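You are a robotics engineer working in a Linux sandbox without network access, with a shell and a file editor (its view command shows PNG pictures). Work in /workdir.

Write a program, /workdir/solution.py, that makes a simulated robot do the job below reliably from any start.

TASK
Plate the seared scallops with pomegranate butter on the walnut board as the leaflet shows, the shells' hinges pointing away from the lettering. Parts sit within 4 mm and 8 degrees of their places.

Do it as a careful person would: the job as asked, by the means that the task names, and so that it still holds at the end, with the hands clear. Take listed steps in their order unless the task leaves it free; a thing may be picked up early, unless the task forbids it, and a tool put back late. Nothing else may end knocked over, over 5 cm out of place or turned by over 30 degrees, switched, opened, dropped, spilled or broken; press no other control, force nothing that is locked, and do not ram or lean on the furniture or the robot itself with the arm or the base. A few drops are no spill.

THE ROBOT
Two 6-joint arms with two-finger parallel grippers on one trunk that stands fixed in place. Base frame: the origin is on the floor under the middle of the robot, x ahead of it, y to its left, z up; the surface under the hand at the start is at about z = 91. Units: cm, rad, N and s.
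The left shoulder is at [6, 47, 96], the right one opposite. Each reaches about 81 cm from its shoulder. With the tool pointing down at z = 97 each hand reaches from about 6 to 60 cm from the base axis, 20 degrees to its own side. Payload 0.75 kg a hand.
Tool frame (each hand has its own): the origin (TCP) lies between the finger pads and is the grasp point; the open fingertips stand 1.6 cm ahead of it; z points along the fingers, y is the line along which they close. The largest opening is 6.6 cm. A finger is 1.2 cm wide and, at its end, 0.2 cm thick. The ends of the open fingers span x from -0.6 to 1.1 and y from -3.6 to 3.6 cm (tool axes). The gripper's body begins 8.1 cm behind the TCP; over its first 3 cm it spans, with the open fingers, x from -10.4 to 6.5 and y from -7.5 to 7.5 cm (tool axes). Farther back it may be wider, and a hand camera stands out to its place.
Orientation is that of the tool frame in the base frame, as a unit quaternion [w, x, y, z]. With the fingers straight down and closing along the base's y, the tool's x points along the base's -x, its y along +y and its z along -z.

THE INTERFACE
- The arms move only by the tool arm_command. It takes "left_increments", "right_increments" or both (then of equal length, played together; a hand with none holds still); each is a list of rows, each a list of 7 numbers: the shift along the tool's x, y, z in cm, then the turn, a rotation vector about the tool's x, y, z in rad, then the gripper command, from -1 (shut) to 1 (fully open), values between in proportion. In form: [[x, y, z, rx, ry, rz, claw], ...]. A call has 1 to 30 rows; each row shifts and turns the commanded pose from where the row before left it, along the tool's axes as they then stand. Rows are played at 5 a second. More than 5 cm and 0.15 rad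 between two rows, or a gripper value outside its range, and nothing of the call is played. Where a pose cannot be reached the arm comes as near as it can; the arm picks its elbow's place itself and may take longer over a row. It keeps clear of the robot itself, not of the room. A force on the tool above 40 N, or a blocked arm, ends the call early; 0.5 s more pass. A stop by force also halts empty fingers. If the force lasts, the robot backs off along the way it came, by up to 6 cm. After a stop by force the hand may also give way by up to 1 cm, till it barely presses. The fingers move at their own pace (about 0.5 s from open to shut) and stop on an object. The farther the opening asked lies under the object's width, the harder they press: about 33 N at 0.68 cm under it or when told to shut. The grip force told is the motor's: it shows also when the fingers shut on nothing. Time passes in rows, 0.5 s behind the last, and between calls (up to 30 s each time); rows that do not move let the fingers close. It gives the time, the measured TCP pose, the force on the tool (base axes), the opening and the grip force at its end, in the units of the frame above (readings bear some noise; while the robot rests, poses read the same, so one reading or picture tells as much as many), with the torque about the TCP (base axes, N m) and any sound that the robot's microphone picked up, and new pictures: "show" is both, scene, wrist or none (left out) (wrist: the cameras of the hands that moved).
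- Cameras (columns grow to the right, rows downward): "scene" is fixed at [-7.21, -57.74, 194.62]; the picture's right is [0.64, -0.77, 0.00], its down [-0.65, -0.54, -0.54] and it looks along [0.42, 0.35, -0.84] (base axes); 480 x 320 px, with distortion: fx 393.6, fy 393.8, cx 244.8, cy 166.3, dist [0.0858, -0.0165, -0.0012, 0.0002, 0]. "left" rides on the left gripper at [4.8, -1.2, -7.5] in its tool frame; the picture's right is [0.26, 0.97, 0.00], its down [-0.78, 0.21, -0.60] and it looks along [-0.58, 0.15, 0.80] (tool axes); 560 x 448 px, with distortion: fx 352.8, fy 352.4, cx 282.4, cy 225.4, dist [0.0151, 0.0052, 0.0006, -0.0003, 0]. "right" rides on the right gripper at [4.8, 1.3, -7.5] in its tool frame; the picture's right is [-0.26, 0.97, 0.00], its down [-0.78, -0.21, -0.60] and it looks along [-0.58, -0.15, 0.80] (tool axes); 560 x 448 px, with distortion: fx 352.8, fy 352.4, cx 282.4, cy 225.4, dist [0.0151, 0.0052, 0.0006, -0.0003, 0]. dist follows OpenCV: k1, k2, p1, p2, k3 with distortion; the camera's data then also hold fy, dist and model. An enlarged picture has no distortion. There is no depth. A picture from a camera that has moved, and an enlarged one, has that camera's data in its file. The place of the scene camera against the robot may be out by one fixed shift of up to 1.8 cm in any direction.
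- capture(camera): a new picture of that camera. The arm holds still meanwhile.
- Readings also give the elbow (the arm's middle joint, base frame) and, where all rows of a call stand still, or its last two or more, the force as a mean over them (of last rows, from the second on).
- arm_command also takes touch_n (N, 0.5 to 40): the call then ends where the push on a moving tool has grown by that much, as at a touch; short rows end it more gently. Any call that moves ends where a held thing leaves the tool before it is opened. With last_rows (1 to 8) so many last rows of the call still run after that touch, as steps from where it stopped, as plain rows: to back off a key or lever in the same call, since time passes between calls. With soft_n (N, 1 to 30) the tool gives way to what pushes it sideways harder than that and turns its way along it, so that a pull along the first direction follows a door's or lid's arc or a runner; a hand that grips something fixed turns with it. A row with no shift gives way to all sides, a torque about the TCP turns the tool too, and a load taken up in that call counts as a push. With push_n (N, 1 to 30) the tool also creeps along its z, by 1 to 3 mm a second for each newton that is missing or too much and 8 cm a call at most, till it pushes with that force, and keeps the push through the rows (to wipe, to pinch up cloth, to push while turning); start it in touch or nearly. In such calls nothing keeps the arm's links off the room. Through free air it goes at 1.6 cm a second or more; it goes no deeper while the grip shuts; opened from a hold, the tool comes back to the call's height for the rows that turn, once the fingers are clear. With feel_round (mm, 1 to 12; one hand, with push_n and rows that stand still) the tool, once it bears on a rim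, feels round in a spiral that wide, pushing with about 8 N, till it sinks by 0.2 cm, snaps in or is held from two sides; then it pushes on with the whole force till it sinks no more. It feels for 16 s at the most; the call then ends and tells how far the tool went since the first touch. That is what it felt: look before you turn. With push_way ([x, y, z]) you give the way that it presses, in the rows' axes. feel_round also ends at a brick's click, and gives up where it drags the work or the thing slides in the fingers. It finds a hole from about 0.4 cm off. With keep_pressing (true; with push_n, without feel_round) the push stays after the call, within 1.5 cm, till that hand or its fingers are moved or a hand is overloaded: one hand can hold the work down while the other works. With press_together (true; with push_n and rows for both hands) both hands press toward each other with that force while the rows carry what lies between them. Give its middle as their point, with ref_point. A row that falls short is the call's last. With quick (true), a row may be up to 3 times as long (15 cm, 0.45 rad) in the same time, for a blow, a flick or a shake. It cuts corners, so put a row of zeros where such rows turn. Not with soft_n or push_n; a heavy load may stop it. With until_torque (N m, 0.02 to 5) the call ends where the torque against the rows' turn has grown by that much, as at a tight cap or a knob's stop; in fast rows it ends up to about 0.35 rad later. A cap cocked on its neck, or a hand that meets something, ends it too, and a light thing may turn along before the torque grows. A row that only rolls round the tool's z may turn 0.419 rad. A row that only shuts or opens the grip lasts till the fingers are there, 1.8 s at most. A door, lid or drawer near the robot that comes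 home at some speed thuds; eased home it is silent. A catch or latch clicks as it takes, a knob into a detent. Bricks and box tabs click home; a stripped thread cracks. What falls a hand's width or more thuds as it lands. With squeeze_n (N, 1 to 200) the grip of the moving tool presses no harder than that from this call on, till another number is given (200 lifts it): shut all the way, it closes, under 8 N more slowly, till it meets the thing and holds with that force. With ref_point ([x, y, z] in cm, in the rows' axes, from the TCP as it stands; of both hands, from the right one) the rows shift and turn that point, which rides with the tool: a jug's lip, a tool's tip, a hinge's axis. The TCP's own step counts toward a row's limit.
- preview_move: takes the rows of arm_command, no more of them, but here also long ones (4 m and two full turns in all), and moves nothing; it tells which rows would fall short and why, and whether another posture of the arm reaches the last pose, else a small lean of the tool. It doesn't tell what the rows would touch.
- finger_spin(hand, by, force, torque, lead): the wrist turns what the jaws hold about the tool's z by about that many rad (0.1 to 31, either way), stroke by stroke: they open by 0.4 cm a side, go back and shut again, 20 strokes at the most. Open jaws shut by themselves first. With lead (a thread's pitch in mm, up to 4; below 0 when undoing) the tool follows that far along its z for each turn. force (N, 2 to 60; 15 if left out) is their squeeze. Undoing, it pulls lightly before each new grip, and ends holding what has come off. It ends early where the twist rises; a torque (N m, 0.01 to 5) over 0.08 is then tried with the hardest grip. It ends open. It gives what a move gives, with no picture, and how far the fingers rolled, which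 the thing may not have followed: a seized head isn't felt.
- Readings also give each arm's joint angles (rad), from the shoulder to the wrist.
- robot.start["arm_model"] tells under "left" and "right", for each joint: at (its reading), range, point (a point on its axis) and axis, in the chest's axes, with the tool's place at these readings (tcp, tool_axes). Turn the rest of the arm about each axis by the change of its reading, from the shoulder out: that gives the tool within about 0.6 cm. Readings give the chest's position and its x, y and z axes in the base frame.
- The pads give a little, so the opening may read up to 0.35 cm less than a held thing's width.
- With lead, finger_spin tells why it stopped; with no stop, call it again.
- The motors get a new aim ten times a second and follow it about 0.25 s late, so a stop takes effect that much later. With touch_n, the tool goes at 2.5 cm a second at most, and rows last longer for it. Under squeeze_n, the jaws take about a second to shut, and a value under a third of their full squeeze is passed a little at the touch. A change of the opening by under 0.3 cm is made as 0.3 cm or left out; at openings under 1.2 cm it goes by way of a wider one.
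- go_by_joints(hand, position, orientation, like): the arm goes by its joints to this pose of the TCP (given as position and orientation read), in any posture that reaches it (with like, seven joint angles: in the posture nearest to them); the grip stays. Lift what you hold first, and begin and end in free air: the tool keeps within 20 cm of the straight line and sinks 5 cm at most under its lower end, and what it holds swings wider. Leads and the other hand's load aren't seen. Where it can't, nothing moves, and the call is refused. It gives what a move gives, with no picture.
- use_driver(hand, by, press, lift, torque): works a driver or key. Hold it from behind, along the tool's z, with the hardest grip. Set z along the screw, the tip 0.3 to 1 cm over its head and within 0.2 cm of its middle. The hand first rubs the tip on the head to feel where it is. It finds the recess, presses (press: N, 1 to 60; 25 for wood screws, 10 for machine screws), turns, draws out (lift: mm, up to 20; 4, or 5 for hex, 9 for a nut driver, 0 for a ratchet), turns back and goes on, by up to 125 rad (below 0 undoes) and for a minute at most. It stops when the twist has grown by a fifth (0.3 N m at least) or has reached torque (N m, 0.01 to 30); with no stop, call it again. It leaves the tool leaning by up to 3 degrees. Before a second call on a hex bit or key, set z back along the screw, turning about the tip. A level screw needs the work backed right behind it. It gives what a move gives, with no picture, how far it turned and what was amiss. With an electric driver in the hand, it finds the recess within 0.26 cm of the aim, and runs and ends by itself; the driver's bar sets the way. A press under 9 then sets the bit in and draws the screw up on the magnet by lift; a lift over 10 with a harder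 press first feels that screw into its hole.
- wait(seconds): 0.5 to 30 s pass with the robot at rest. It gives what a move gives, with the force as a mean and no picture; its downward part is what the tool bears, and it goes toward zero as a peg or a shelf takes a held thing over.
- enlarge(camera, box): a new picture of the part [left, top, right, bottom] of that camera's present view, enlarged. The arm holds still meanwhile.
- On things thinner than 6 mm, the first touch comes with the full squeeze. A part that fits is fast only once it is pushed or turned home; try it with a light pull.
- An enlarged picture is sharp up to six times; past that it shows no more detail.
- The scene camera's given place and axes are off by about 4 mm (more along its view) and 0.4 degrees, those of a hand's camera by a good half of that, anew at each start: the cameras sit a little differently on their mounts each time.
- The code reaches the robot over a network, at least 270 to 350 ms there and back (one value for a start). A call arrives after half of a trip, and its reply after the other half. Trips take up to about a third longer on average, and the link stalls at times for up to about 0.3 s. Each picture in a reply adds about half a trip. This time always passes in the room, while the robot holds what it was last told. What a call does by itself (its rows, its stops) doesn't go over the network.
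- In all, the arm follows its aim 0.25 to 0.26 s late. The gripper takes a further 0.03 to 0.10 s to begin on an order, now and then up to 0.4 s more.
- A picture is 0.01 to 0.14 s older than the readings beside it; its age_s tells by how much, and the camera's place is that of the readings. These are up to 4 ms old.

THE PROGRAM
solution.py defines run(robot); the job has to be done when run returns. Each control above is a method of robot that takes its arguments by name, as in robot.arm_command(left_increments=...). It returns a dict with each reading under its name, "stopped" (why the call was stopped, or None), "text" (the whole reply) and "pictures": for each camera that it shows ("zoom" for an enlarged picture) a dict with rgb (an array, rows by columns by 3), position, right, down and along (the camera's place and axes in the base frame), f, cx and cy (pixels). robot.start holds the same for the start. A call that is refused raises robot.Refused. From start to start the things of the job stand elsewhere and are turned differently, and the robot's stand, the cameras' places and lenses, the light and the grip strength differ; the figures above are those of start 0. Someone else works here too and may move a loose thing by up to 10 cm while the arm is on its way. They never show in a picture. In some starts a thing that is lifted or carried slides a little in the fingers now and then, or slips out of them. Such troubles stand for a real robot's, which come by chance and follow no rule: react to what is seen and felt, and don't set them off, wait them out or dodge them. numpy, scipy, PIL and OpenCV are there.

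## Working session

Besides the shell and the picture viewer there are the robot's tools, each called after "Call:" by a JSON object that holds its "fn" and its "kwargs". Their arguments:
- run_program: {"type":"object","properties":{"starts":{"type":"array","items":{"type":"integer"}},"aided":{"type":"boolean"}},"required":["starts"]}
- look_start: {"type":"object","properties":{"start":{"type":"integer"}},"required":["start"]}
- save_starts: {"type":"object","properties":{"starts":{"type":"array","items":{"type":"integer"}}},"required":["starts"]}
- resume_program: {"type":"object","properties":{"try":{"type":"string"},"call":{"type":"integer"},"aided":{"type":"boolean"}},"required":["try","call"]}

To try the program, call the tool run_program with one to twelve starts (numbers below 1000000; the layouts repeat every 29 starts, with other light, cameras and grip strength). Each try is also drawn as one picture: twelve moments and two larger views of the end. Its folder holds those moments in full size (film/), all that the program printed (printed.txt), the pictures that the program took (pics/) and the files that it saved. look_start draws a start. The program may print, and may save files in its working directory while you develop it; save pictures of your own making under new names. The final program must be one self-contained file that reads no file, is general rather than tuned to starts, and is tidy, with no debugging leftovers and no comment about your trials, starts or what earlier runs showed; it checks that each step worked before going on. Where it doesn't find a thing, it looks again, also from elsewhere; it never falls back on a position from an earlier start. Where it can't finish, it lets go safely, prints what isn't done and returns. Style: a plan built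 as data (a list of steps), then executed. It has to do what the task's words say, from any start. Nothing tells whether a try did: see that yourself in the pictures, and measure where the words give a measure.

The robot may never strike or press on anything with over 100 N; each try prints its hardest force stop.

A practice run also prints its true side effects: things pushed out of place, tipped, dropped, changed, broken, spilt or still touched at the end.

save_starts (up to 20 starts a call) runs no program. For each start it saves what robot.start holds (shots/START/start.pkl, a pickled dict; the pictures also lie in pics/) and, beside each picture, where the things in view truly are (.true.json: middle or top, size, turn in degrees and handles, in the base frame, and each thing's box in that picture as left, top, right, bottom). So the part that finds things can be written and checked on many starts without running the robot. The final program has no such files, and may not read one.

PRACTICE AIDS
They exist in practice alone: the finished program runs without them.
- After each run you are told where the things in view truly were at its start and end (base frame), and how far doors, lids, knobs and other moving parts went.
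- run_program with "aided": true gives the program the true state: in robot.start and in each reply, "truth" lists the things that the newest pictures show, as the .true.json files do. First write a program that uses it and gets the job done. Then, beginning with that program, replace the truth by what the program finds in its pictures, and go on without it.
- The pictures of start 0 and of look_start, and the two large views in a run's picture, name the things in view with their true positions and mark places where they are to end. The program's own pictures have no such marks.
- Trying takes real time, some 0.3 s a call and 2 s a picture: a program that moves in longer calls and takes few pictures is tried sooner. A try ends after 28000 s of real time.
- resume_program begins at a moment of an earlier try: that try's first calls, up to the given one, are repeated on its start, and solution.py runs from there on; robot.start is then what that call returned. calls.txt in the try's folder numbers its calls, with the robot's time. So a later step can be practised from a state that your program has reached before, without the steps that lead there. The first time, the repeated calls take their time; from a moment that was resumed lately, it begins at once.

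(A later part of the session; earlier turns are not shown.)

```bash
cd /workdir && cat src/30_calibrate.py src/35_things.py
```

```text
# ---------------------------------------------------------------- calibration

def seat_camera(eye, views):
    """Find how the camera sits against the open fingers, which stand out dark in the mean of many pictures."""
    mounts = np.array([inv(view.tool_read) @ view.camera_read for view in views])
    eye.mount = pose(mounts[:, :3, 3].mean(0), Rotation.from_matrix(mounts[:, :3, :3]).mean().as_matrix())
    mean = np.mean([np.minimum(view.rgb.max(2), 170) for view in views], 0).astype(np.float32)
    view, shift = views[0], np.zeros(3)
    fingers = both_fingers(BLADE, np.median([view.width for view in views]))
    edges = [(f[a] + (f[b] - f[a]) * np.linspace(*span)[:, None], f.mean(0)) for f in fingers
             for a, b, span in ((1, 4, (0.03, 0.5, 14)), (0, 2, (0.25, 0.75, 6)), (2, 5, (0.05, 0.65, 14)))]

    def project(points, shift):
        return view.pixels(apply(inv(shifted(eye.mount, shift)), points))

    for reach in (30, 20, 10, 5, 3):
        points, found, normals = [], [], []
        for line, middle in edges:
            uv = project(line, shift)
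            normal = (uv[-1] - uv[0])[::-1] * [1, -1] / np.linalg.norm(uv[-1] - uv[0])
            normal *= np.sign(normal @ (uv[0] - project(middle, shift)))
            steps = np.arange(-reach, reach + 0.1, 0.25)
            rise = gaussian_filter1d(sample(mean, uv[:, None] + steps[:, None] * normal), 4, order=1)
            good = (rise.max(1) > 1.5) & view.shows(uv, view.framed)
            points += list(line[good])
            found += list((uv + steps[rise.argmax(1), None] * normal)[good])
            normals += [normal] * int(good.sum())
        if len(points) < 30:
            raise Trouble(f"the {eye.hand} fingers do not show in the pictures")
        shift, _ = gauss_newton(lambda s: ((project(points, s) - found) * normals).sum(1), shift,
                                [0.3] * 3, [reach, reach / 2, reach / 4])
    eye.seat = shifted(eye.mount, shift)


def counter_features(view, step=0.06):
    """Spots of the counter's pattern, looked for in the picture as it would be from straight above."""
    x, y, z = view.camera[:3, 3]
    span = 1.7 * (z - TABLE)
    grid = level_grid((x - span, x + span), (y - span, y + span), TABLE, step)
    uv = view.project(grid)
    mask = view.shows(uv) & (np.hypot(grid[..., 0] - x, grid[..., 1] - y) < span)
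    left, top, width, height = cv2.boundingRect(mask.astype(np.uint8))
    if min(width, height) < 40:
        return np.zeros((0, 3)), None
    box = np.s_[top:top + height, left:left + width]
    grey = sample(cv2.cvtColor(view.rgb, cv2.COLOR_RGB2GRAY), uv[box])
    spots, codes = cv2.SIFT_create(2500, contrastThreshold=0.015).detectAndCompute(
        grey, cv2.erode(mask[box].astype(np.uint8), np.ones((9, 9))))
    places = grid[top, left] + step * np.array([[s.pt[1], s.pt[0], 0] for s in spots]).reshape(-1, 3)
    return view.rays(view.project(places)), codes


def shared_spots(a, b, slack):
    """Rays of two views that point at the same spots of one level surface."""
    (rays_a, codes_a), (rays_b, codes_b) = a.features, b.features
    if min(len(rays_a), len(rays_b)) < 15:
        return None
    at_a, at_b = (on_level(v.camera, rays, TABLE)[:, :2] for v, rays in ((a, rays_a), (b, rays_b)))
    near = cdist(at_a, at_b) < slack
    if near.any(1).sum() < 15:
        return None
    pairs = np.array([(m[0].queryIdx, m[0].trainIdx)
                      for m in cv2.BFMatcher().knnMatch(codes_a, codes_b, 2, mask=near.astype(np.uint8))
                      if len(m) == 2 and m[0].distance < 0.7 * m[1].distance])
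    if len(pairs) < 14:
        return None
    H, agree = cv2.findHomography(at_a[pairs[:, 0]], at_b[pairs[:, 1]], cv2.RANSAC, 0.08)
    if H is None or agree.sum() < 14:
        return None
    pairs = pairs[agree.ravel() > 0]
    pairs = pairs[np.linspace(0, len(pairs) - 1, min(len(pairs), 40)).astype(int)]
    return rays_a[pairs[:, 0]], rays_b[pairs[:, 1]]


class Calibrator:
    """Fits the errors of both arms so that all their pictures agree on the pattern of the counter."""

    def __init__(self, eyes):
        self.eyes, self.views, self.matches = eyes, [], []

    def add(self, view, slack):
        view.features = counter_features(view)
        for i, other in enumerate(self.views):
            shared = shared_spots(other, view, slack)
            if shared:
                self.matches += [(i, len(self.views), *a, *b) for a, b in zip(*shared)]
        self.views.append(view)

    def solve(self, widths):
        """Returns the share of the matched spots that agree."""
        if len(self.matches) < 200:
            raise Trouble("the counter shows too little pattern to calibrate the arms")
        matches = np.array(self.matches)
        index, rays = matches[:, :2].astype(int), matches[:, 2:].reshape(-1, 2, 3)

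        def gaps(values):
            arms = {hand: Calibration(hand, v) for hand, v in zip(HANDS, values.reshape(2, -1))}
            cameras = np.array([arms[v.hand].tool(v.q) @ v.eye.seat for v in self.views])[index]
            d = np.einsum("nkij,nkj->nki", cameras[..., :3, :3], rays)
            height = cameras[..., 2:3, 3] - TABLE
            at = cameras[..., :2, 3] - d[..., :2] * height / d[..., 2:]
            return ((at[:, 0] - at[:, 1]) / (0.006 * height.mean(1))).ravel()

        values, self.doubt = gauss_newton(gaps, np.concatenate([self.eyes[h].calibration.values for h in HANDS]),
                                 np.tile(Calibration.SPREAD, 2), widths)
        for hand, v in zip(HANDS, values.reshape(2, -1)):
            self.eyes[hand].calibration = Calibration(hand, v)
        for view in self.views:
            view.settle()
        self.res = gaps(values)
        agree = np.abs(gaps(values)).reshape(-1, 2).max(1) < 1
        for eye in self.eyes.values():
            colours = [sample(cv2.blur(view.rgb, (15, 15)), view.pixels(rays[(index == i) & agree[:, None]])[None])[0]
                       for i, view in enumerate(self.views) if view.eye is eye and (index[agree] == i).any()]
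            if colours:
                eye.counter = np.median(np.concatenate(colours), 0)
        return agree.mean()


# ---------------------------------------------------------------- what the things look like

def above(x, level, softness):
    return np.clip((x - level) / softness + 0.5, 0, 1)


def white(view):
    red, blue, light = view.tints()
    return above(-red, 0.08, 0.08) * above(blue, 0.08, 0.1) * above(light, 0.15, 0.3)


def pink(view):
    red, blue, light = view.tints()
    return above(red + 0.65 * blue, 0.11, 0.1) * above(blue, 0.285, 0.07)


def butter(view):
    return pink(view) * above(view.tints()[2], -0.35, 0.3)


def jelly(view):
    red, blue, light = view.tints()
    return above(red + 0.65 * blue, 0.22, 0.1) * above(blue, 0.18, 0.1) * above(-light, 0.1, 0.3)


def seared(view):
    red, blue, light = view.tints()
    return above(red + 0.35 * blue, 0.24, 0.12) * above(-blue, -0.24, 0.08)


def yellow(view):
    red, blue, light = view.tints()
    return above(-red - 0.65 * blue, 0.12, 0.1)


def lemony(view):
    return np.maximum(yellow(view), 0.7 * above(view.rgb[..., 1].astype(np.float32), 245, 15))


def wood(view):
    red, blue, light = view.tints()
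    return above(red + 0.65 * blue, 0.06, 0.06) * above(-red - 0.65 * blue, -0.22, 0.06) * above(-blue, -0.26, 0.06)


def grey(view):
    red, blue, light = view.tints()
    return above(-red, 0.1, 0.08) * above(blue, 0.16, 0.1)


def slaty(view):
    return grey(view) * above(-view.tints()[2], -0.15, 0.2)


def steely(view):
    return np.maximum(grey(view), seared(view))


def paper(view):
    red, blue, light = view.tints()
    return above(-red, 0.06, 0.06) * above(light, -0.7, 0.2)


def granite(view):
    """Tan and speckled."""
    red, blue, light = view.tints()
    speckle = cv2.blur(np.abs(cv2.GaussianBlur(light, (0, 0), 0.8) - cv2.GaussianBlur(light, (0, 0), 2.5)), (7, 7))
    return above(speckle, 0.012, 0.012) * above(-np.abs(red + 0.65 * blue), -0.08, 0.06) * above(light, -0.8, 0.3)


def blue_level(view):
    return np.sqrt(view.rgb[..., 2] / np.float32(255)) * 2.5


def green_level(view):
    return np.sqrt(view.rgb[..., 1] / np.float32(255)) * 2.5


def pink_level(view):
    red, green, blue = np.moveaxis(view.rgb.astype(np.float32), -1, 0)
    return np.sqrt(np.maximum(red + 0.7 * blue - 0.7 * green, 1) / 255) * 2.5


def matt_darkness(view):
    return -cv2.morphologyEx(blue_level(view), cv2.MORPH_OPEN, cv2.getStructuringElement(cv2.MORPH_ELLIPSE, (9, 9)))


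def level(corners, z):
    corners = np.asarray(corners, float)
    return np.c_[corners, np.full(len(corners), float(z))]


def rectangle(length, width, z=0.0):
    return level([(a * length / 2, b * width / 2) for a, b in ((1, 1), (-1, 1), (-1, -1), (1, -1))], z)


def turned(*profile):
    """Points on a round body, from (radius, height) pairs."""
    return np.concatenate([ring(radius, z) for radius, z in profile])


def box(x, y, z):
    return np.array(list(itertools.product(x, y, z)), float)


def block(length, width, height):
    return box((-length / 2, length / 2), (-width / 2, width / 2), (0, height))


@dataclass
class Edge:
    """The outline of convex points: its kind's signal falls (way 1), rises (-1) or changes (0) across it going outward."""
    points: np.ndarray
    way: int = 1
    skirt: float = 0.0     # a side this deep hangs from the outline and blurs it where it faces the camera
    lowest: float = -1.0   # the outline is lost in shadow below this height


@dataclass(eq=False)
class Kind:
    """A sort of thing. Its origin is the middle of its underside."""
    name: str
    solids: list           # convex sets of points
    face: list             # polygons of the face that shows from above
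    colour: callable       # how much each pixel looks like that face
    signal: callable = None
    edges: list = ()
    turns: tuple = (0,)    # yaws in degrees that are tried in a search
    marks: list = ()       # further (weight, polygon) in which its colour counts for or against it
    foot: float = 0.0      # how far over the counter it usually stands

    def __post_init__(self):
        points = np.concatenate(self.solids)
        self.height, self.radius = points[:, 2].max(), np.linalg.norm(points[:, :2], axis=1).max()
        self.round = len(self.turns) == 1


SHELL_RIM = np.array([(3.65 * np.cos(a), 3.65 * np.sin(a)) for a in np.radians(np.arange(-90, 16, 7.5))]
                     + [(3.18, 1.48), (2.54, 2.07), (1.5, 2.95)])
SHELL_RIM = np.concatenate([SHELL_RIM, SHELL_RIM[:0:-1] * [-1, 1]])
HINGE = np.array([(1.49, 2.95), (1.86, 4.22), (-1.86, 4.22), (-1.49, 2.95)])
RECESSES = {"shell 1": (-14.36, 0.55, 1.8), "shell 2": (-5.61, 0.55, 1.8), "shell 3": (3.14, 0.55, 1.8),
            "jelly cup": (10.67, 2.14, 2.15), "lemon half": (15.65, -2.23, 1.75)}
SEATS = {site: (u, v, 1.6) for site, (u, v, _) in RECESSES.items()}
SHELL_SITES = ("shell 1", "shell 2", "shell 3")
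LETTERING = rectangle(23.5, 0.6, 2.0) + [-5.6, -4.5, 0]
ALONG = tuple(side + turn for side in (-90, 90) for turn in np.arange(-15, 15.1, 1.5))

SHELL = Kind("shell", [np.r_[level(SHELL_RIM, 2.4), level(SHELL_RIM, 2.05), ring(1.6, 0)],
                       np.r_[level(HINGE, 2.4), level(HINGE, 2.05)]],
             [level(SHELL_RIM, 2.35), level(HINGE, 2.35)], white, blue_level,
             [Edge(level(SHELL_RIM, 2.33), skirt=0.4), Edge(level(HINGE, 2.4), skirt=0.35)],
             turns=tuple(range(0, 360, 10)))
SCALLOP_BODY = turned((1.6, 0), (1.88, 0.5), (1.93, 1.3), (1.85, 2.1), (1.65, 2.45), (1.2, 2.6))
SCALLOP = Kind("scallop", [SCALLOP_BODY], [ring(1.75, 2.4)], seared, matt_darkness,
               [Edge(SCALLOP_BODY, lowest=0.9)], foot=0.4)
PAT_BODY = turned((1.16, 0), (1.16, 1.2))
PAT = Kind("butter pat", [PAT_BODY], [ring(1.15, 1.1)], butter, pink_level,
           [Edge(ring(1.14, 1.17), skirt=0.05), Edge(PAT_BODY)], foot=0.3)
CUP = Kind("jelly cup", [turned((2.0, 0), (2.2, 3.7))], [ring(1.6, 3.1)], jelly, green_level,
           [Edge(ring(2.2, 3.7), skirt=0.05), Edge(ring(1.93, 3.7), way=-1)])
LEMON = Kind("lemon half", [turned((0.9, 0), (1.6, 0.7), (2.15, 1.7), (2.35, 2.7), (2.33, 3.0))],
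             [ring(2.3, 2.95)], lemony, green_level, [Edge(ring(2.33, 3.0), skirt=0.05)])
BOARD = Kind("board", [block(38, 11.5, 2)], [rectangle(38, 11.5, 2)], wood, green_level,
             [Edge(rectangle(38, 11.5, 2), way=0, skirt=0.1)]
             + [Edge(ring(r, 2) + [u, v, 0], way=-1) for u, v, r in RECESSES.values()],
             turns=ALONG, marks=[(-1.0, LETTERING), (1.0, LETTERING + [0, 1.2, 0])])
TRAY = Kind("tray", [block(23, 8, 0.9)], [rectangle(23, 8, 0.8)], steely, turns=ALONG[:len(ALONG) // 2])
SLATE = Kind("slate", [block(17, 6, 0.7)], [rectangle(17, 6, 0.7)], slaty, turns=ALONG[:len(ALONG) // 2])
# The leaflet's origin is its near left corner; its panel leans back from the near edge.
LEAFLET = Kind("leaflet", [box((0, 0.7), (0, -42), (0, 30.6)) @ rot_y(np.radians(30)).T, box((0, 19.3), (0, -42), (0, 0.2))],
               [level([(0, 0), (19.3, 0), (19.3, -20), (0, -20)], 0.1)], paper, turns=tuple(range(-12, 13, 2)),
               marks=[(1.0, level([(3, -3), (17, -3), (17, -15), (3, -15)], 0))]
               + [(0.6 * d, level([(0, 0), (0, -10), (d, -10), (d, -d), (17, -d), (17, 0)], 0)) for d in (1, -1)])
# The rail's origin lies on its foot, abreast of the leaflet's left edge. Its further solids leave room to
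# what stands behind it: the jug, the bread box and the back row.
RAIL = Kind("rail", [box((x, 100), (-150, y), (0, height))
                     for x, y, height in ((0, 150, 8), (2.5, 12, 15), (5.8, 55, 19.5), (15, 150, 30))],
            [np.linspace((0, -10, 0), (0, 110, 0), 30)], None, green_level,
            [Edge(level([(0, -10), (100, -10), (100, 130), (0, 130)], 0), way=-1)], turns=ALONG)
KINDS = (RAIL, LEAFLET, BOARD, TRAY, SLATE, SHELL, SCALLOP, PAT, CUP, LEMON)


@dataclass(eq=False)
class Thing:
    kind: Kind
    pose: np.ndarray
    role: str = None       # the place in the plan that it fills

    def solids(self, T=None):
        return [apply(self.pose if T is None else T, solid) for solid in self.kind.solids]
```

```bash
cd /workdir && cat src/40_finding.py src/50_arm.py
```

```text
# ---------------------------------------------------------------- finding and measuring

STANDING = np.array([1.0, 1.0, 0.02, 0.002, 0.002, 0.3])
LOOSE = np.array([1.0, 1.0, 0.5, 0.3, 0.3, 0.3])


@dataclass
class Fit:
    pose: np.ndarray
    share: float = 0.0     # how much of the outline in sight was found where the pose has it
    count: int = 0         # how many points of it were in sight
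    doubt: np.ndarray = field(default_factory=lambda: np.full(6, np.inf))

    @property
    def good(self):
        return self.share > 0.55 and self.count >= 15 and self.doubt[:2].max() < 0.15


def outline_points(view, edge, T):
    """Points of an edge that make its outline in a view, and the outline's normals there."""
    seen = apply(inv(view.camera) @ T, edge.points)
    if seen[:, 2].max() < 2:
        return np.zeros((0, 3)), np.zeros((0, 2))
    if np.ptp(edge.points[:, 2]) > 0:
        corners = edge.points[cv2.convexHull(view.pixels(seen).astype(np.float32), returnPoints=False).ravel()]
    else:
        corners = edge.points
    corners = np.r_[corners, corners[:1]]
    run = np.r_[0, np.cumsum(np.linalg.norm(np.diff(corners, axis=0), axis=1))]
    at = np.arange(0.1, run[-1], 0.22 if run[-1] < 40 else 0.5)
    before, points, after = (np.stack([np.interp((at + d) % run[-1], run, c) for c in corners.T], 1) for d in (-0.05, 0, 0.05))
    uv = [view.project(apply(T, p)) for p in (before, points, after, points + 0.05 * (points - corners.mean(0)))]
    normals = (uv[2] - uv[0])[:, ::-1] * [1, -1]
    normals *= (np.sign((normals * (uv[3] - uv[1])).sum(1)) / (np.linalg.norm(normals, axis=1) + 1e-9))[:, None]
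    keep = (points[:, 2] > edge.lowest) & (apply(inv(view.camera) @ T, points)[:, 2] > 2)
    return points[keep], normals[keep]


def trace(view, signal, clear, edge, siblings, T, reach):
    """Seek an edge across its outline within a reach; gives its points, where they were found, normals, weights."""
    points, normals = outline_points(view, edge, T)
    world = apply(T, points)
    uv = view.project(world)
    distance = np.linalg.norm(world - view.camera[:3, 3], axis=1)
    keep = view.shows(uv, clear) & view.shows(uv + 3 * normals, clear) & view.shows(uv - 3 * normals, clear)
    keep &= view.camera[2, 3] - world[:, 2] > 0.35 * distance
    if siblings:
        keep &= ~view.shows(uv + 3 * normals, view.covered([apply(T, other.points) for other in siblings]))
    if not keep.any():
        return None
    points, normals, world, uv, distance = points[keep], normals[keep], world[keep], uv[keep], distance[keep]
    span = max(2.0, reach * view.K[0, 0] / np.median(distance))
    steps = np.arange(-span - 3, span + 3.1, 0.5)
    lines = uv[:, None] + steps[:, None] * normals[:, None]
    fall = -gaussian_filter1d(sample(signal, lines), 2.0 + span / 10, order=1) * (5 + span / 4)
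    fall = (fall * edge.way if edge.way else np.abs(fall)) * view.shows(lines, clear)
    best = np.argmax(fall[:, 1:-1] * np.exp(-0.5 * (steps[1:-1] / span) ** 2), 1) + 1
    left, peak, right = (fall[np.arange(len(best)), best + k] for k in (-1, 0, 1))
    offset = steps[best] + 0.5 * np.clip(0.5 * (left - right) / np.minimum(left - 2 * peak + right, -1e-6), -1, 1)
    skirt = np.maximum(((view.project(world - edge.skirt * T[:3, 2]) - uv) * normals).sum(1), 0)
    noise = 0.6 + skirt + 0.015 * view.K[0, 0] / distance
    return points, uv + (offset - skirt / 2)[:, None] * normals, normals, np.clip(peak / 0.12 - 0.3, 0, 1) / noise


def measure(kind, guess, views, spread=STANDING, others=(), reaches=(0.6, 0.3, 0.15, 0.1)):
    """Fit a kind's outline to pictures, starting from a guess of its pose that may be off by the spread."""
    middle = apply(guess, [0, 0, kind.height / 2])
    sights = []
    for view in views:
        if not view.shows(view.project(apply(guess, np.concatenate(kind.face)))).any():
            continue
        clear = view.free & ~view.covered([s for thing in others if hides(thing, view, middle, kind) for s in thing.solids()], 3)
        sights.append((view, kind.signal(view), clear))
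    starts = [np.zeros(6)]
    if kind is PAT and spread[3] > 0.2:
        starts += [np.r_[0, 0, 0.15, 0.45 * axis] for axis in ring(1, 0, 6)]
    return max((fit_outline(kind, guess, sights, start, spread, reaches) for start in starts), key=lambda fit: fit.share)


def fit_outline(kind, guess, sights, values, spread, reaches):
    middle = apply(guess, [0, 0, kind.height / 2])

    def posed(values):
        return pose(middle + values[:3], rot(values[3:5] @ np.eye(3)[:2]) @ rot_z(values[5])) @ pose(-middle) @ guess

    fit = Fit(guess)
    for reach in reaches:
        traces = []
        for view, signal, clear in sights:
            found = [trace(view, signal, clear, edge,
                           [e for e in kind.edges if e is not edge] if kind is SHELL else [], posed(values), reach)
                     for edge in kind.edges]
            if any(found):
                traces.append((view, *map(np.concatenate, zip(*filter(None, found)))))
        if not traces:
            return Fit(guess)
        weights = np.concatenate([t[-1] for t in traces])

        def gaps(values):
            T = posed(values)
            return np.concatenate([((view.project(apply(T, points)) - found) * normals).sum(1)
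                                   for view, points, found, normals, _ in traces])

        width = max(1.0, 12 * reach)
        values, doubt = gauss_newton(lambda v: 0.5 * gaps(v) * weights, values, spread * np.r_[[1] * 5, 1e-3 if kind.round else 1],
                                     [width / 2, width / 3, width / 4])
        close = (weights > 0.05) & (np.abs(gaps(values)) * weights.clip(0.4) < 1.3)
        fit = Fit(posed(values), close.mean(), len(close), np.sqrt(np.diag(doubt)))
        fit.traces, fit.close = traces, close
    return fit


def at_rest(kind, T):
    """A measured pose, made level unless the thing plainly leans on something."""
    if tilt_of(T) > np.radians(12):
        return T
    return flat(*apply(T, [0, 0, kind.height * 0.8]) - UP * kind.height * 0.8, yaw_of(T))


def likeness(kind, T, view, others=()):
    """How much of the face of a kind at a pose has its colour, as far as it is in sight."""
    middle = apply(T, [0, 0, kind.height / 2])
    face = view.covered([apply(T, polygon) for polygon in kind.face]) & view.free
    face &= ~view.covered([solid for thing in others if hides(thing, view, middle, kind) for solid in thing.solids()], 3)
    return kind.colour(view)[face].mean() if face.sum() > 200 else np.nan


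def hides(thing, view, point, kind):
    """Whether a thing may stand between a camera and a thing of some kind at a point."""
    top = thing.pose[2, 3] + thing.kind.height
    if thing.kind is RAIL or (top < point[2] + kind.height / 4 and kind is not RAIL):
        return False
    if thing.kind is SHELL and np.linalg.norm(thing.pose[:2, 3] - point[:2]) < 2:
        return False
    if kind in (BOARD, RAIL) or top > point[2] + kind.height / 2 + 0.5:
        return True
    return np.linalg.norm(thing.pose[:2, 3] - view.camera[:2, 3]) < np.linalg.norm(point[:2] - view.camera[:2, 3])


class Map:
    """A level grid over the counter."""

    def __init__(self, x=(15, 70), y=(-50, 80), step=0.2):
        self.step, self.grid = step, level_grid(x, y, TABLE, step)
        self.shape = self.grid.shape[:2]

    def survey(self, views, colour, z, blockers=()):
        """The mean of a colour over the views at a height, and how well each cell is seen."""
        total, seen = np.zeros(self.shape, np.float32), np.zeros(self.shape, np.float32)
        corner = np.r_[self.grid[0, 0, :2], z]
        for view in views:
            drop = view.camera[2, 3] - z
            steep = drop ** 2 / (((self.grid[..., :2] - view.camera[:2, 3]) ** 2).sum(-1) + drop ** 2)
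            clear = view.free & ~view.covered([solid for thing in blockers for solid in thing.solids()], 2)
            weight = view.from_above(clear.astype(np.float32), corner, self.step, self.shape) * np.clip(steep - 0.2, 0, 0.4)
            total += weight * view.from_above(cv2.blur(colour(view), (3, 3)), corner, self.step, self.shape)
            seen += weight
        return total / (seen + 1e-3), np.minimum(seen / 0.1, 1)

    def stencil(self, polygons, yaw):
        half = int(np.ceil((np.linalg.norm(np.concatenate(polygons)[:, :2], axis=1).max() + 2) / self.step))
        mask = np.zeros((2 * half + 1,) * 2, np.uint8)
        cells = [(polygon @ rot_z(yaw).T)[:, 1::-1] / self.step + half for polygon in polygons]
        return cv2.fillPoly(mask, [np.round(c * 16).astype(np.int32) for c in cells], 1, shift=4)

    def spot(self, kind, views, z, allowed, blockers=(), count=8):
        """The likeliest poses, as (score, pose), of a kind that stands at a height."""
        look, seen = self.survey(views, kind.colour, z + kind.face[0][0, 2], blockers)
        best, yaws = np.full(self.shape, -1.0), np.zeros(self.shape)

        disc = cv2.getStructuringElement(cv2.MORPH_ELLIPSE, (2 * round(1.0 / self.step) + 1,) * 2)

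        before_rail = seen * (self.grid[..., 0] < self.grid[allowed][:, 0].max() - 2)

        def mean(mask, unseen, seen=seen):
            mask = mask.astype(np.float32) / mask.sum()
            weighed, weight = (cv2.filter2D(m, -1, mask, borderType=cv2.BORDER_CONSTANT) for m in (look * seen, seen))
            return (weighed + 0.08 * unseen) / (weight + 0.08)

        for yaw in np.radians(kind.turns):
            inside = self.stencil(kind.face, yaw)
            score = (mean(inside, 0.0) + mean(inside - cv2.erode(inside, disc), 0.0)) / 2
            score -= mean(cv2.dilate(inside, disc) - inside, 0.3, before_rail if kind is BOARD else seen)
            for weight, polygon in kind.marks:
                score += weight * mean(self.stencil([polygon], yaw), 0.3)
            yaws[score > best] = yaw
            best = np.maximum(best, score)
        best[~allowed] = -1
        found = []
        for _ in range(count):
            cell = np.unravel_index(best.argmax(), self.shape)
            if best[cell] < 0.1:
                break
            found.append((best[cell], flat(*self.grid[cell][:2], z, yaws[cell])))
            best[np.linalg.norm(self.grid - self.grid[cell], axis=-1) < min(kind.radius * 1.3, 5)] = -1
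        return found

    def inside(self, thing, margin=0.0):
        mask = np.zeros(self.shape, np.uint8)
        for solid in thing.solids():
            hull = cv2.convexHull(np.round((solid[:, 1::-1] - self.grid[0, 0, 1::-1]) / self.step).astype(np.int32))
            cv2.fillConvexPoly(mask, hull, 1)
            if margin:
                cv2.polylines(mask, [hull], True, 1, 2 * round(margin / self.step))
        return mask > 0

    def counter_edges(self, views):
        """Where the counter begins, and where the rail stands on it."""
        look, seen = self.survey(views, granite, TABLE)
        rows = (look * seen).sum(1) / (seen.sum(1) + 20)
        fall = -gaussian_filter1d(rows, 2.0, order=1)
        depth = round(COUNTER_DEPTH / self.step)
        near = np.argmax(fall[depth:] - fall[:-depth])
        far = near + depth - 5 + np.argmax(fall[near + depth - 5:near + depth + 6])
        return self.grid[near, 0, 0], self.grid[far, 0, 0]


COUNTER_DEPTH = 29.0


# ---------------------------------------------------------------- one arm

SAG = np.radians([0, -0.62, -0.9, -0.5, 0.3, 0])
FRICTION = np.radians([0.15, 0.7, 0.5, 0.15, 0.25, 0.25])
RUN_UP = np.radians([0.7, 1.0, 1.0, 0.8, 0.8, 0.8])
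WAIST_ELBOW, SHOULDER_ONLY, WRIST = np.array([[1, 0, 1, 0, 0, 0], [0, 1, 0, 0, 0, 0], [0, 0, 0, 1, 1, 1]])


class Arm:
    """Drives one arm by its joints, which sag and stick."""

    def __init__(self, robot, hand):
        self.robot, self.hand, self.reply = robot, hand, robot.start
        self.eye = Eye(hand, robot.start)
        self.opening = OPEN
        self.rebase()

    @property
    def q(self):
        return joints_for(self.hand, tool_pose(self.reply, self.hand))

    @property
    def tool(self):
        return self.eye.calibration.tool(self.q)

    @property
    def width(self):
        return self.reply[self.hand + "_width"]

    def rebase(self):
        self.command = self.q + SAG * weight_on(self.q)

    def play(self, commands, **options):
        """Send joint commands, one for each row."""
        for i in range(0, len(commands), 30):
            rows = []
            for command in commands[i:i + 30]:
                step = inv(links(self.hand, self.command)[2]) @ links(self.hand, command)[2]
                rows.append([*step[:3, 3], *rotvec(step[:3, :3]), 2 * self.opening / OPEN - 1])
                self.command = command
            self.reply = self.robot.arm_command(**{self.hand + "_increments": np.array(rows).tolist()}, **options)
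            if self.reply["stopped"]:
                self.rebase()
                raise Trouble(f"the {self.hand} arm was stopped: {self.reply['stopped']}")

    def glide(self, *stops, speed=1.0, rows=1, rest=1):
        """Move the joint commands through the stops."""
        commands, last = [], self.command
        for stop in stops:
            A, B = links(self.hand, last)[2], links(self.hand, stop)[2]
            size = max(np.linalg.norm(B[:3, 3] - A[:3, 3]) / 2.5, np.abs(stop - last).max() / 0.06,
                       np.linalg.norm(rotvec(A[:3, :3].T @ B[:3, :3])) / 0.1)
            count = max(rows, int(np.ceil(size / speed)))
            commands += [last + (stop - last) * k / count for k in range(1, count + 1)]
            last = stop
        self.play(commands + [last] * rest)

    def travel(self, *stops, speed=1.0):
        """Go roughly through joint readings."""
        self.glide(*[q + SAG * weight_on(q) for q in stops], speed=speed)

    def creep(self, q, joints, rows=4):
        """Advance joints that last moved upward by just what they lack."""
        self.glide(self.command + joints * np.maximum(q - self.q, 0), rows=rows)

    def line_up(self, T, point, rise):
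        """Set all joints for pose T but the shoulder, which stays raised by an angle.

        Each joint takes a run-up from below, so that its friction is known when it makes its last step. The
        wrist comes last and makes up for what the others missed, so that the given point of the tool is right.
        """
        goal = self.eye.calibration.joints(T)
        hover = goal - SHOULDER_ONLY * rise
        lag = SAG * weight_on(hover)
        self.glide(hover + lag - 2 * RUN_UP - FRICTION, rows=3)
        self.glide(hover + lag - RUN_UP + FRICTION, rows=4)
        self.creep(hover, WAIST_ELBOW)
        self.creep(self.make_up(T, point, goal + WAIST_ELBOW * (self.q - goal)), WRIST)
        self.glide(self.command - FRICTION * (1 - SHOULDER_ONLY) * 0.8, rest=0)

    def make_up(self, T, point, q):
        """Joints that put a point of the tool where pose T has it, with the waist and the elbow left as in q."""
        free = np.eye(6)[[1, 3, 4, 5]]

        def miss(change):
            tool = self.eye.calibration.tool(q + change @ free)
            return np.r_[50 * (apply(tool, point) - apply(T, point)), 60 * rotvec(tool[:3, :3] @ T[:3, :3].T)]

        return q + gauss_newton(miss, np.zeros(4), [0.1] * 4, [1e3] * 2)[0] @ free

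    def landing(self, z, point):
        """The joints at which the shoulder alone has brought a point of the tool to a height."""
        q = self.q
        for _ in range(3):
            at = apply(self.eye.calibration.tool(q), point)
            q = q + SHOULDER_ONLY * (at[2] - z) / lever(self.hand, at)
        return q

    def sink(self, z, point):
        if apply(self.tool, point)[2] > z + 0.05:
            self.creep(self.landing(z, point), SHOULDER_ONLY, rows=5)

    def lift(self, height):
        angle = height / lever(self.hand, self.tool[:3, 3])
        self.glide(self.command - SHOULDER_ONLY * (angle + 2 * FRICTION), rows=6, speed=0.5)

    def slide(self, shift):
        """Shift the tool in a straight line, in short steps that each make up for the last."""
        start = self.tool
        path = [self.eye.calibration.joints(shifted(start, shift * k))
                for k in np.linspace(0, 1, int(np.linalg.norm(shift) / 0.7) + 2)[1:]]
        way = np.sign(path[-1] - self.q)
        self.glide(self.command + FRICTION * np.where(SHOULDER_ONLY, 0.8 * (way - 1), 0.6 * way))
        for q in path:
            self.glide(self.command + (q - self.q), rows=2, rest=0)

    def set_fingers(self, opening, force):
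        self.opening = opening
        self.play([self.command] * 3, squeeze_n=force)

    def look(self):
        return View(self.eye, {**self.reply, "pictures": self.robot.capture(camera=self.hand)["pictures"]})


def lever(hand, point):
    return np.linalg.norm(point[:2] - SHOULDER[hand][:2])
```

```bash
cd /workdir && cat src/60_planning.py
```

```text
# ---------------------------------------------------------------- keeping clear

def skin(corners, step):
    """Points about a step apart on the hull of some corners."""
    points = []
    for a, b, c in corners[ConvexHull(corners).simplices]:
        n = int(max(np.linalg.norm([a - b, b - c, c - a], axis=1)) / step) + 1
        points += [(i * a + j * b + (n - i - j) * c) / n for i in range(n + 1) for j in range(n + 1 - i)]
    cells = np.unique(np.round(np.array(points) / step), axis=0, return_index=True)[1]
    return np.r_[corners, np.array(points)[cells]]


FINGER = np.r_[skin(BLADE, 0.45), skin(KNUCKLE, 1.5)]
BODY = np.concatenate([skin(corners, 1.5) for corners in (
    box((-3, 3), (-7.5, 7.5), (-11, -8.1)), box((-10.4, -3), (-4, 4), (-14, -8.1)),
    np.array([(x, y, z) for y in (-2.4, 2.4) for x, z in ((5.7, -6.8), (6.5, -8.1), (5, -10.5), (3, -8.1), (3, -10.5))]))])


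def faces(points):
    planes = ConvexHull(points).equations
    return planes[np.unique(planes.round(2), axis=0, return_index=True)[1]]


class Room:
    """What the arms have to keep clear of."""

    def __init__(self):
        self.near, self.things = None, []
        self.hulls = {kind: [faces(solid[::3] if kind.round else solid) for solid in kind.solids] for kind in KINDS}

    def of(self, kind):
        return [thing for thing in self.things if thing.kind is kind]

    def others(self, *things):
        return [thing for thing in self.things if thing not in things]

    def gap(self, points, margins, skip=()):
        """How much more than their margins the points keep from everything, up to 2 cm."""
        least = 2.0
        for thing in self.others(*skip):
            local = apply(inv(thing.pose), points)
            close = ((local[:, 2] < thing.kind.height + margins + least)
                     & (np.hypot(local[:, 0], local[:, 1]) < thing.kind.radius + margins + least))
            if close.any():
                for hull in self.hulls[thing.kind]:
                    gaps = (local[close] @ hull[:, :3].T + hull[:, 3]).max(1) - margins[close]
                    least = min(least, gaps.min() - (0.35 if thing.kind is RAIL else 0))
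        return least

    def arm_gap(self, hand, tool, opening, skip=()):
        fingers = np.concatenate(both_fingers(FINGER, opening))
        elbow, wrist, _ = links(hand, joints_for(hand, tool))
        limbs = np.r_[np.linspace(apply(tool, [0, 0, -13]), wrist, 4), np.linspace(wrist, elbow, 9)]
        points = np.r_[apply(tool, np.r_[fingers, BODY]), limbs]
        margins = np.r_[0.1 * (1.6 - fingers[:, 2]), np.full(len(BODY), 0.8), np.full(len(limbs), 5.5)]
        return self.gap(points, margins, skip)

    def travel_gap(self, hand, tool, opening, load=None):
        """Clearance of an arm on its way, with the points of what it carries in tool axes."""
        points = apply(tool, np.concatenate(both_fingers(BLADE, opening) + ([] if load is None else [load])))
        return min(self.arm_gap(hand, tool, opening), self.gap(points, np.zeros(len(points))), points[:, 2].min() - TABLE)


# ---------------------------------------------------------------- choosing grips

@dataclass
class Grip:
    """How a kind is taken."""
    width: float
    tips: float            # height of the fingertips over its underside
    force: float
    play: float = 1.2      # how much wider the fingers stand as they come down and as they let go

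    @property
    def opening(self):
        return self.width + self.play


GRIPS = {SHELL: Grip(3.72, 1.25, 20), SCALLOP: Grip(3.85, 1.25, 3), PAT: Grip(2.35, 0.3, 2.5),
         CUP: Grip(4.35, 2.2, 6, 1.4), LEMON: Grip(4.7, 1.7, 4, 1.4)}
TILTS = (-30, -15, 0, 12, 22, 30, 38, 45)
PAD = np.array([0.3, 0.0, 1.0])
TIP = np.array([0.36, 0.0, 1.6])
NARROW = 1.3
BOWL_FLOOR = (1.4, 0.4)    # how far the fingertips can move in a shell, and how high its floor lies
WORKING_REACH = 58.6
RELAY_COST = 3.0


def grasp(kind, heading, tilt, inset=0.0):
    """The tool's pose in the frame of a thing. A shell is pinched at the ends of its hinge."""
    R = pointing(heading, tilt)
    over_tips = (R @ PAD)[2] - (BLADE @ R.T)[:, 2].min()
    spot = [0, 4.0 + 3.5e-4 * tilt ** 2 - inset if kind is SHELL else 0, GRIPS[kind].tips + over_tips + 0.4 * inset]
    return pose(spot - R @ PAD, R)


@dataclass
class Leg:
    """One carry by one hand."""
    hand: str
    held: np.ndarray       # the tool's pose in the frame of the thing
    goal: np.ndarray       # where the thing is set down, turned as suits the hand if it is round
    base: Thing            # what it is set down on, if not on the counter
    cost: float
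    last: bool = True


class Planner:
    """Chooses the hand and the grip for a carry, and a place to pass a thing on where one carry won't do."""

    def __init__(self, room, eyes):
        self.room, self.eyes = room, eyes

    def effort(self, hand, tool, opening, skip):
        """How awkward it is to stand at a pose; infinite where it can't be done."""
        q = self.eyes[hand].calibration.joints(tool)
        ideal = links(hand, q)
        span = np.linalg.norm(ideal[1] - SHOULDER[hand])
        if not (reachable(hand, ideal[2], WORKING_REACH) and np.hypot(*(ideal[1] - SHOULDER[hand])[:2]) > 17):
            return np.inf
        gap = min(self.room.arm_gap(hand, tool, opening, skip),
                  self.room.arm_gap(hand, links(hand, joints_for(hand, tool) - SHOULDER_ONLY * 0.12)[2], opening, skip))
        if gap < -0.25:
            return np.inf
        return (12 * max(0.45 - gap, 0) + 0.3 * (2 - gap) + 0.35 * max(span - 55, 0) + 3 * max(q[4] - 1.9, 0)
                + 0.15 * q[5] ** 2 + 0.5 * q[3] ** 2)

    def stances(self, hand, kind, T, skip):
        """For each grip that is the same to the thing, the easiest way to stand at it: (effort, heading)."""
        if kind.round:
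            options = {tilt: [(heading, tilt, 0.0) for heading in range(0, 360, 9)] for tilt in TILTS}
        else:
            ways = [(heading, tilt, 0.0) for heading in (90, 270) for tilt in TILTS]
            options = {way: [way] for way in ways + [(90, tilt, inset) for tilt in (22, 30) for inset in (0.3,)]}
        best = {key: min((self.effort(hand, T @ grasp(kind, *way), GRIPS[kind].opening, skip), way) for way in ways)
                for key, ways in options.items()}
        return {key: found for key, found in best.items() if found[0] < np.inf}

    def both_hands(self, kind, T, skip):
        return {(hand, key): found for hand in HANDS for key, found in self.stances(hand, kind, T, skip).items()}

    @staticmethod
    def join(kind, takes, puts, goal, base):
        legs = []
        for hand, key in takes.keys() & puts.keys():
            (effort, way), (more, other_way) = takes[hand, key], puts[hand, key]
            legs.append(Leg(hand, grasp(kind, *way), goal @ pose(rotation=rot_z(np.radians(other_way[0] - way[0]))), base,
                            effort + more + ((way[1] - 5) / 28) ** 2 + 6 * way[2]))
        return min(legs, key=lambda leg: (leg.cost, leg.hand), default=None)

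    def free_places(self, thing):
        """Level places for passing a thing on, well apart from everything else."""
        room, places = self.room, []
        floors = [(np.array([x, y, TABLE]), None) for x in room.near + thing.kind.radius + np.arange(1, COUNTER_DEPTH - 8, 2)
                  for y in np.arange(-30, 60, 2.0)]
        if thing.kind is PAT:
            floors = [(apply(slate.pose, [u, 0, SLATE.height]), slate) for slate in room.of(SLATE)
                      for u in np.arange(-6, 6.1, 2)] + floors
        if thing.kind is SHELL:
            floors = [(apply(board.pose, SEATS[site]), board) for board in room.of(BOARD) for site in SHELL_SITES] + floors
        for point, floor in floors:
            outline = point + turned((thing.kind.radius, 0.3), (0.0, 0.3))[::4]
            if room.gap(outline, np.zeros(len(outline)), (thing, floor)) > 1.0:
                if all(np.linalg.norm(point - other) > 3.5 for other, _ in places):
                    places.append((point, floor))
        return places

    def takes(self, thing):
        return self.both_hands(thing.kind, thing.pose, (thing,))

    def route(self, thing, goal, base):
        """The first leg of the easiest way to bring a thing to its goal on a base."""
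        kind, takes = thing.kind, self.takes(thing)
        puts = self.both_hands(kind, goal, (thing, base if base.kind is SHELL else None))
        best = self.join(kind, takes, puts, goal, base)
        least = best.cost if best else np.inf
        if takes and puts and least > RELAY_COST + 3:
            middle = np.mean([SHOULDER[min(ways, key=ways.get)[0]] for ways in (takes, puts)] + [goal[:3, 3]], 0)
            for point, floor in sorted(self.free_places(thing), key=lambda place: np.linalg.norm(place[0] - middle))[:14]:
                for yaw in (0,) if kind.round else np.radians(np.arange(0, 360, 20)):
                    place = flat(*point, yaw)
                    there = self.both_hands(kind, place, (thing,))
                    first, second = self.join(kind, takes, there, place, floor), self.join(kind, there, puts, goal, base)
                    if first and second and first.cost + second.cost + RELAY_COST < least:
                        best, least = first, first.cost + second.cost + RELAY_COST
                        best.last = False
        if best is None:
            raise Trouble(f"no hand can {'set down' if takes else 'take'} the {kind.name}")
        return best

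    def drag(self, shell):
        """A hand, a pose with its fingertips in the bowl, and a shift that draws a hemmed-in shell into the open."""
        room, rim = self.room, apply(shell.pose, np.concatenate(SHELL.solids))
        options = []
        for angle, length in itertools.product(np.radians(np.arange(0, 360, 20)), (2, 3, 4, 5.5)):
            way = np.array([np.cos(angle), np.sin(angle), 0])
            gaps = [room.gap(rim + way * d, np.zeros(len(rim)), (shell,)) for d in np.linspace(0, length, 5)]
            end = shifted(shell.pose, way * length)
            if min(gaps) > min(gaps[0], 0.6) - 0.1 and gaps[-1] > 0.6 and end[0, 3] > room.near + 5:
                takes = self.both_hands(SHELL, end, (shell,))
                options += [(np.mean(sorted([e for e, _ in takes.values()] + [6] * 5)[:5]) + 0.1 * length, length, tuple(way))]
        for _, length, way in sorted(options):
            shift = np.array(way) * (length + BOWL_FLOOR[0])
            stances = []
            for hand, heading, tilt in itertools.product(HANDS, range(0, 360, 20), (0, 12, 22, 30)):
                R = pointing(heading, tilt)
                T = pose(apply(shell.pose, [0, 0, BOWL_FLOOR[1] + 0.5]) - R @ TIP, R)
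                effort = sum(self.effort(hand, shifted(T, k * shift), NARROW, (shell,)) for k in (0, 1))
                stances.append((effort + (tilt / 28) ** 2, hand, heading, tilt, T))
            effort, hand, _, _, T = min(stances, key=lambda stance: stance[0])
            if effort < np.inf:
                return hand, T, shift
        raise Trouble("a shell is hemmed in")
```

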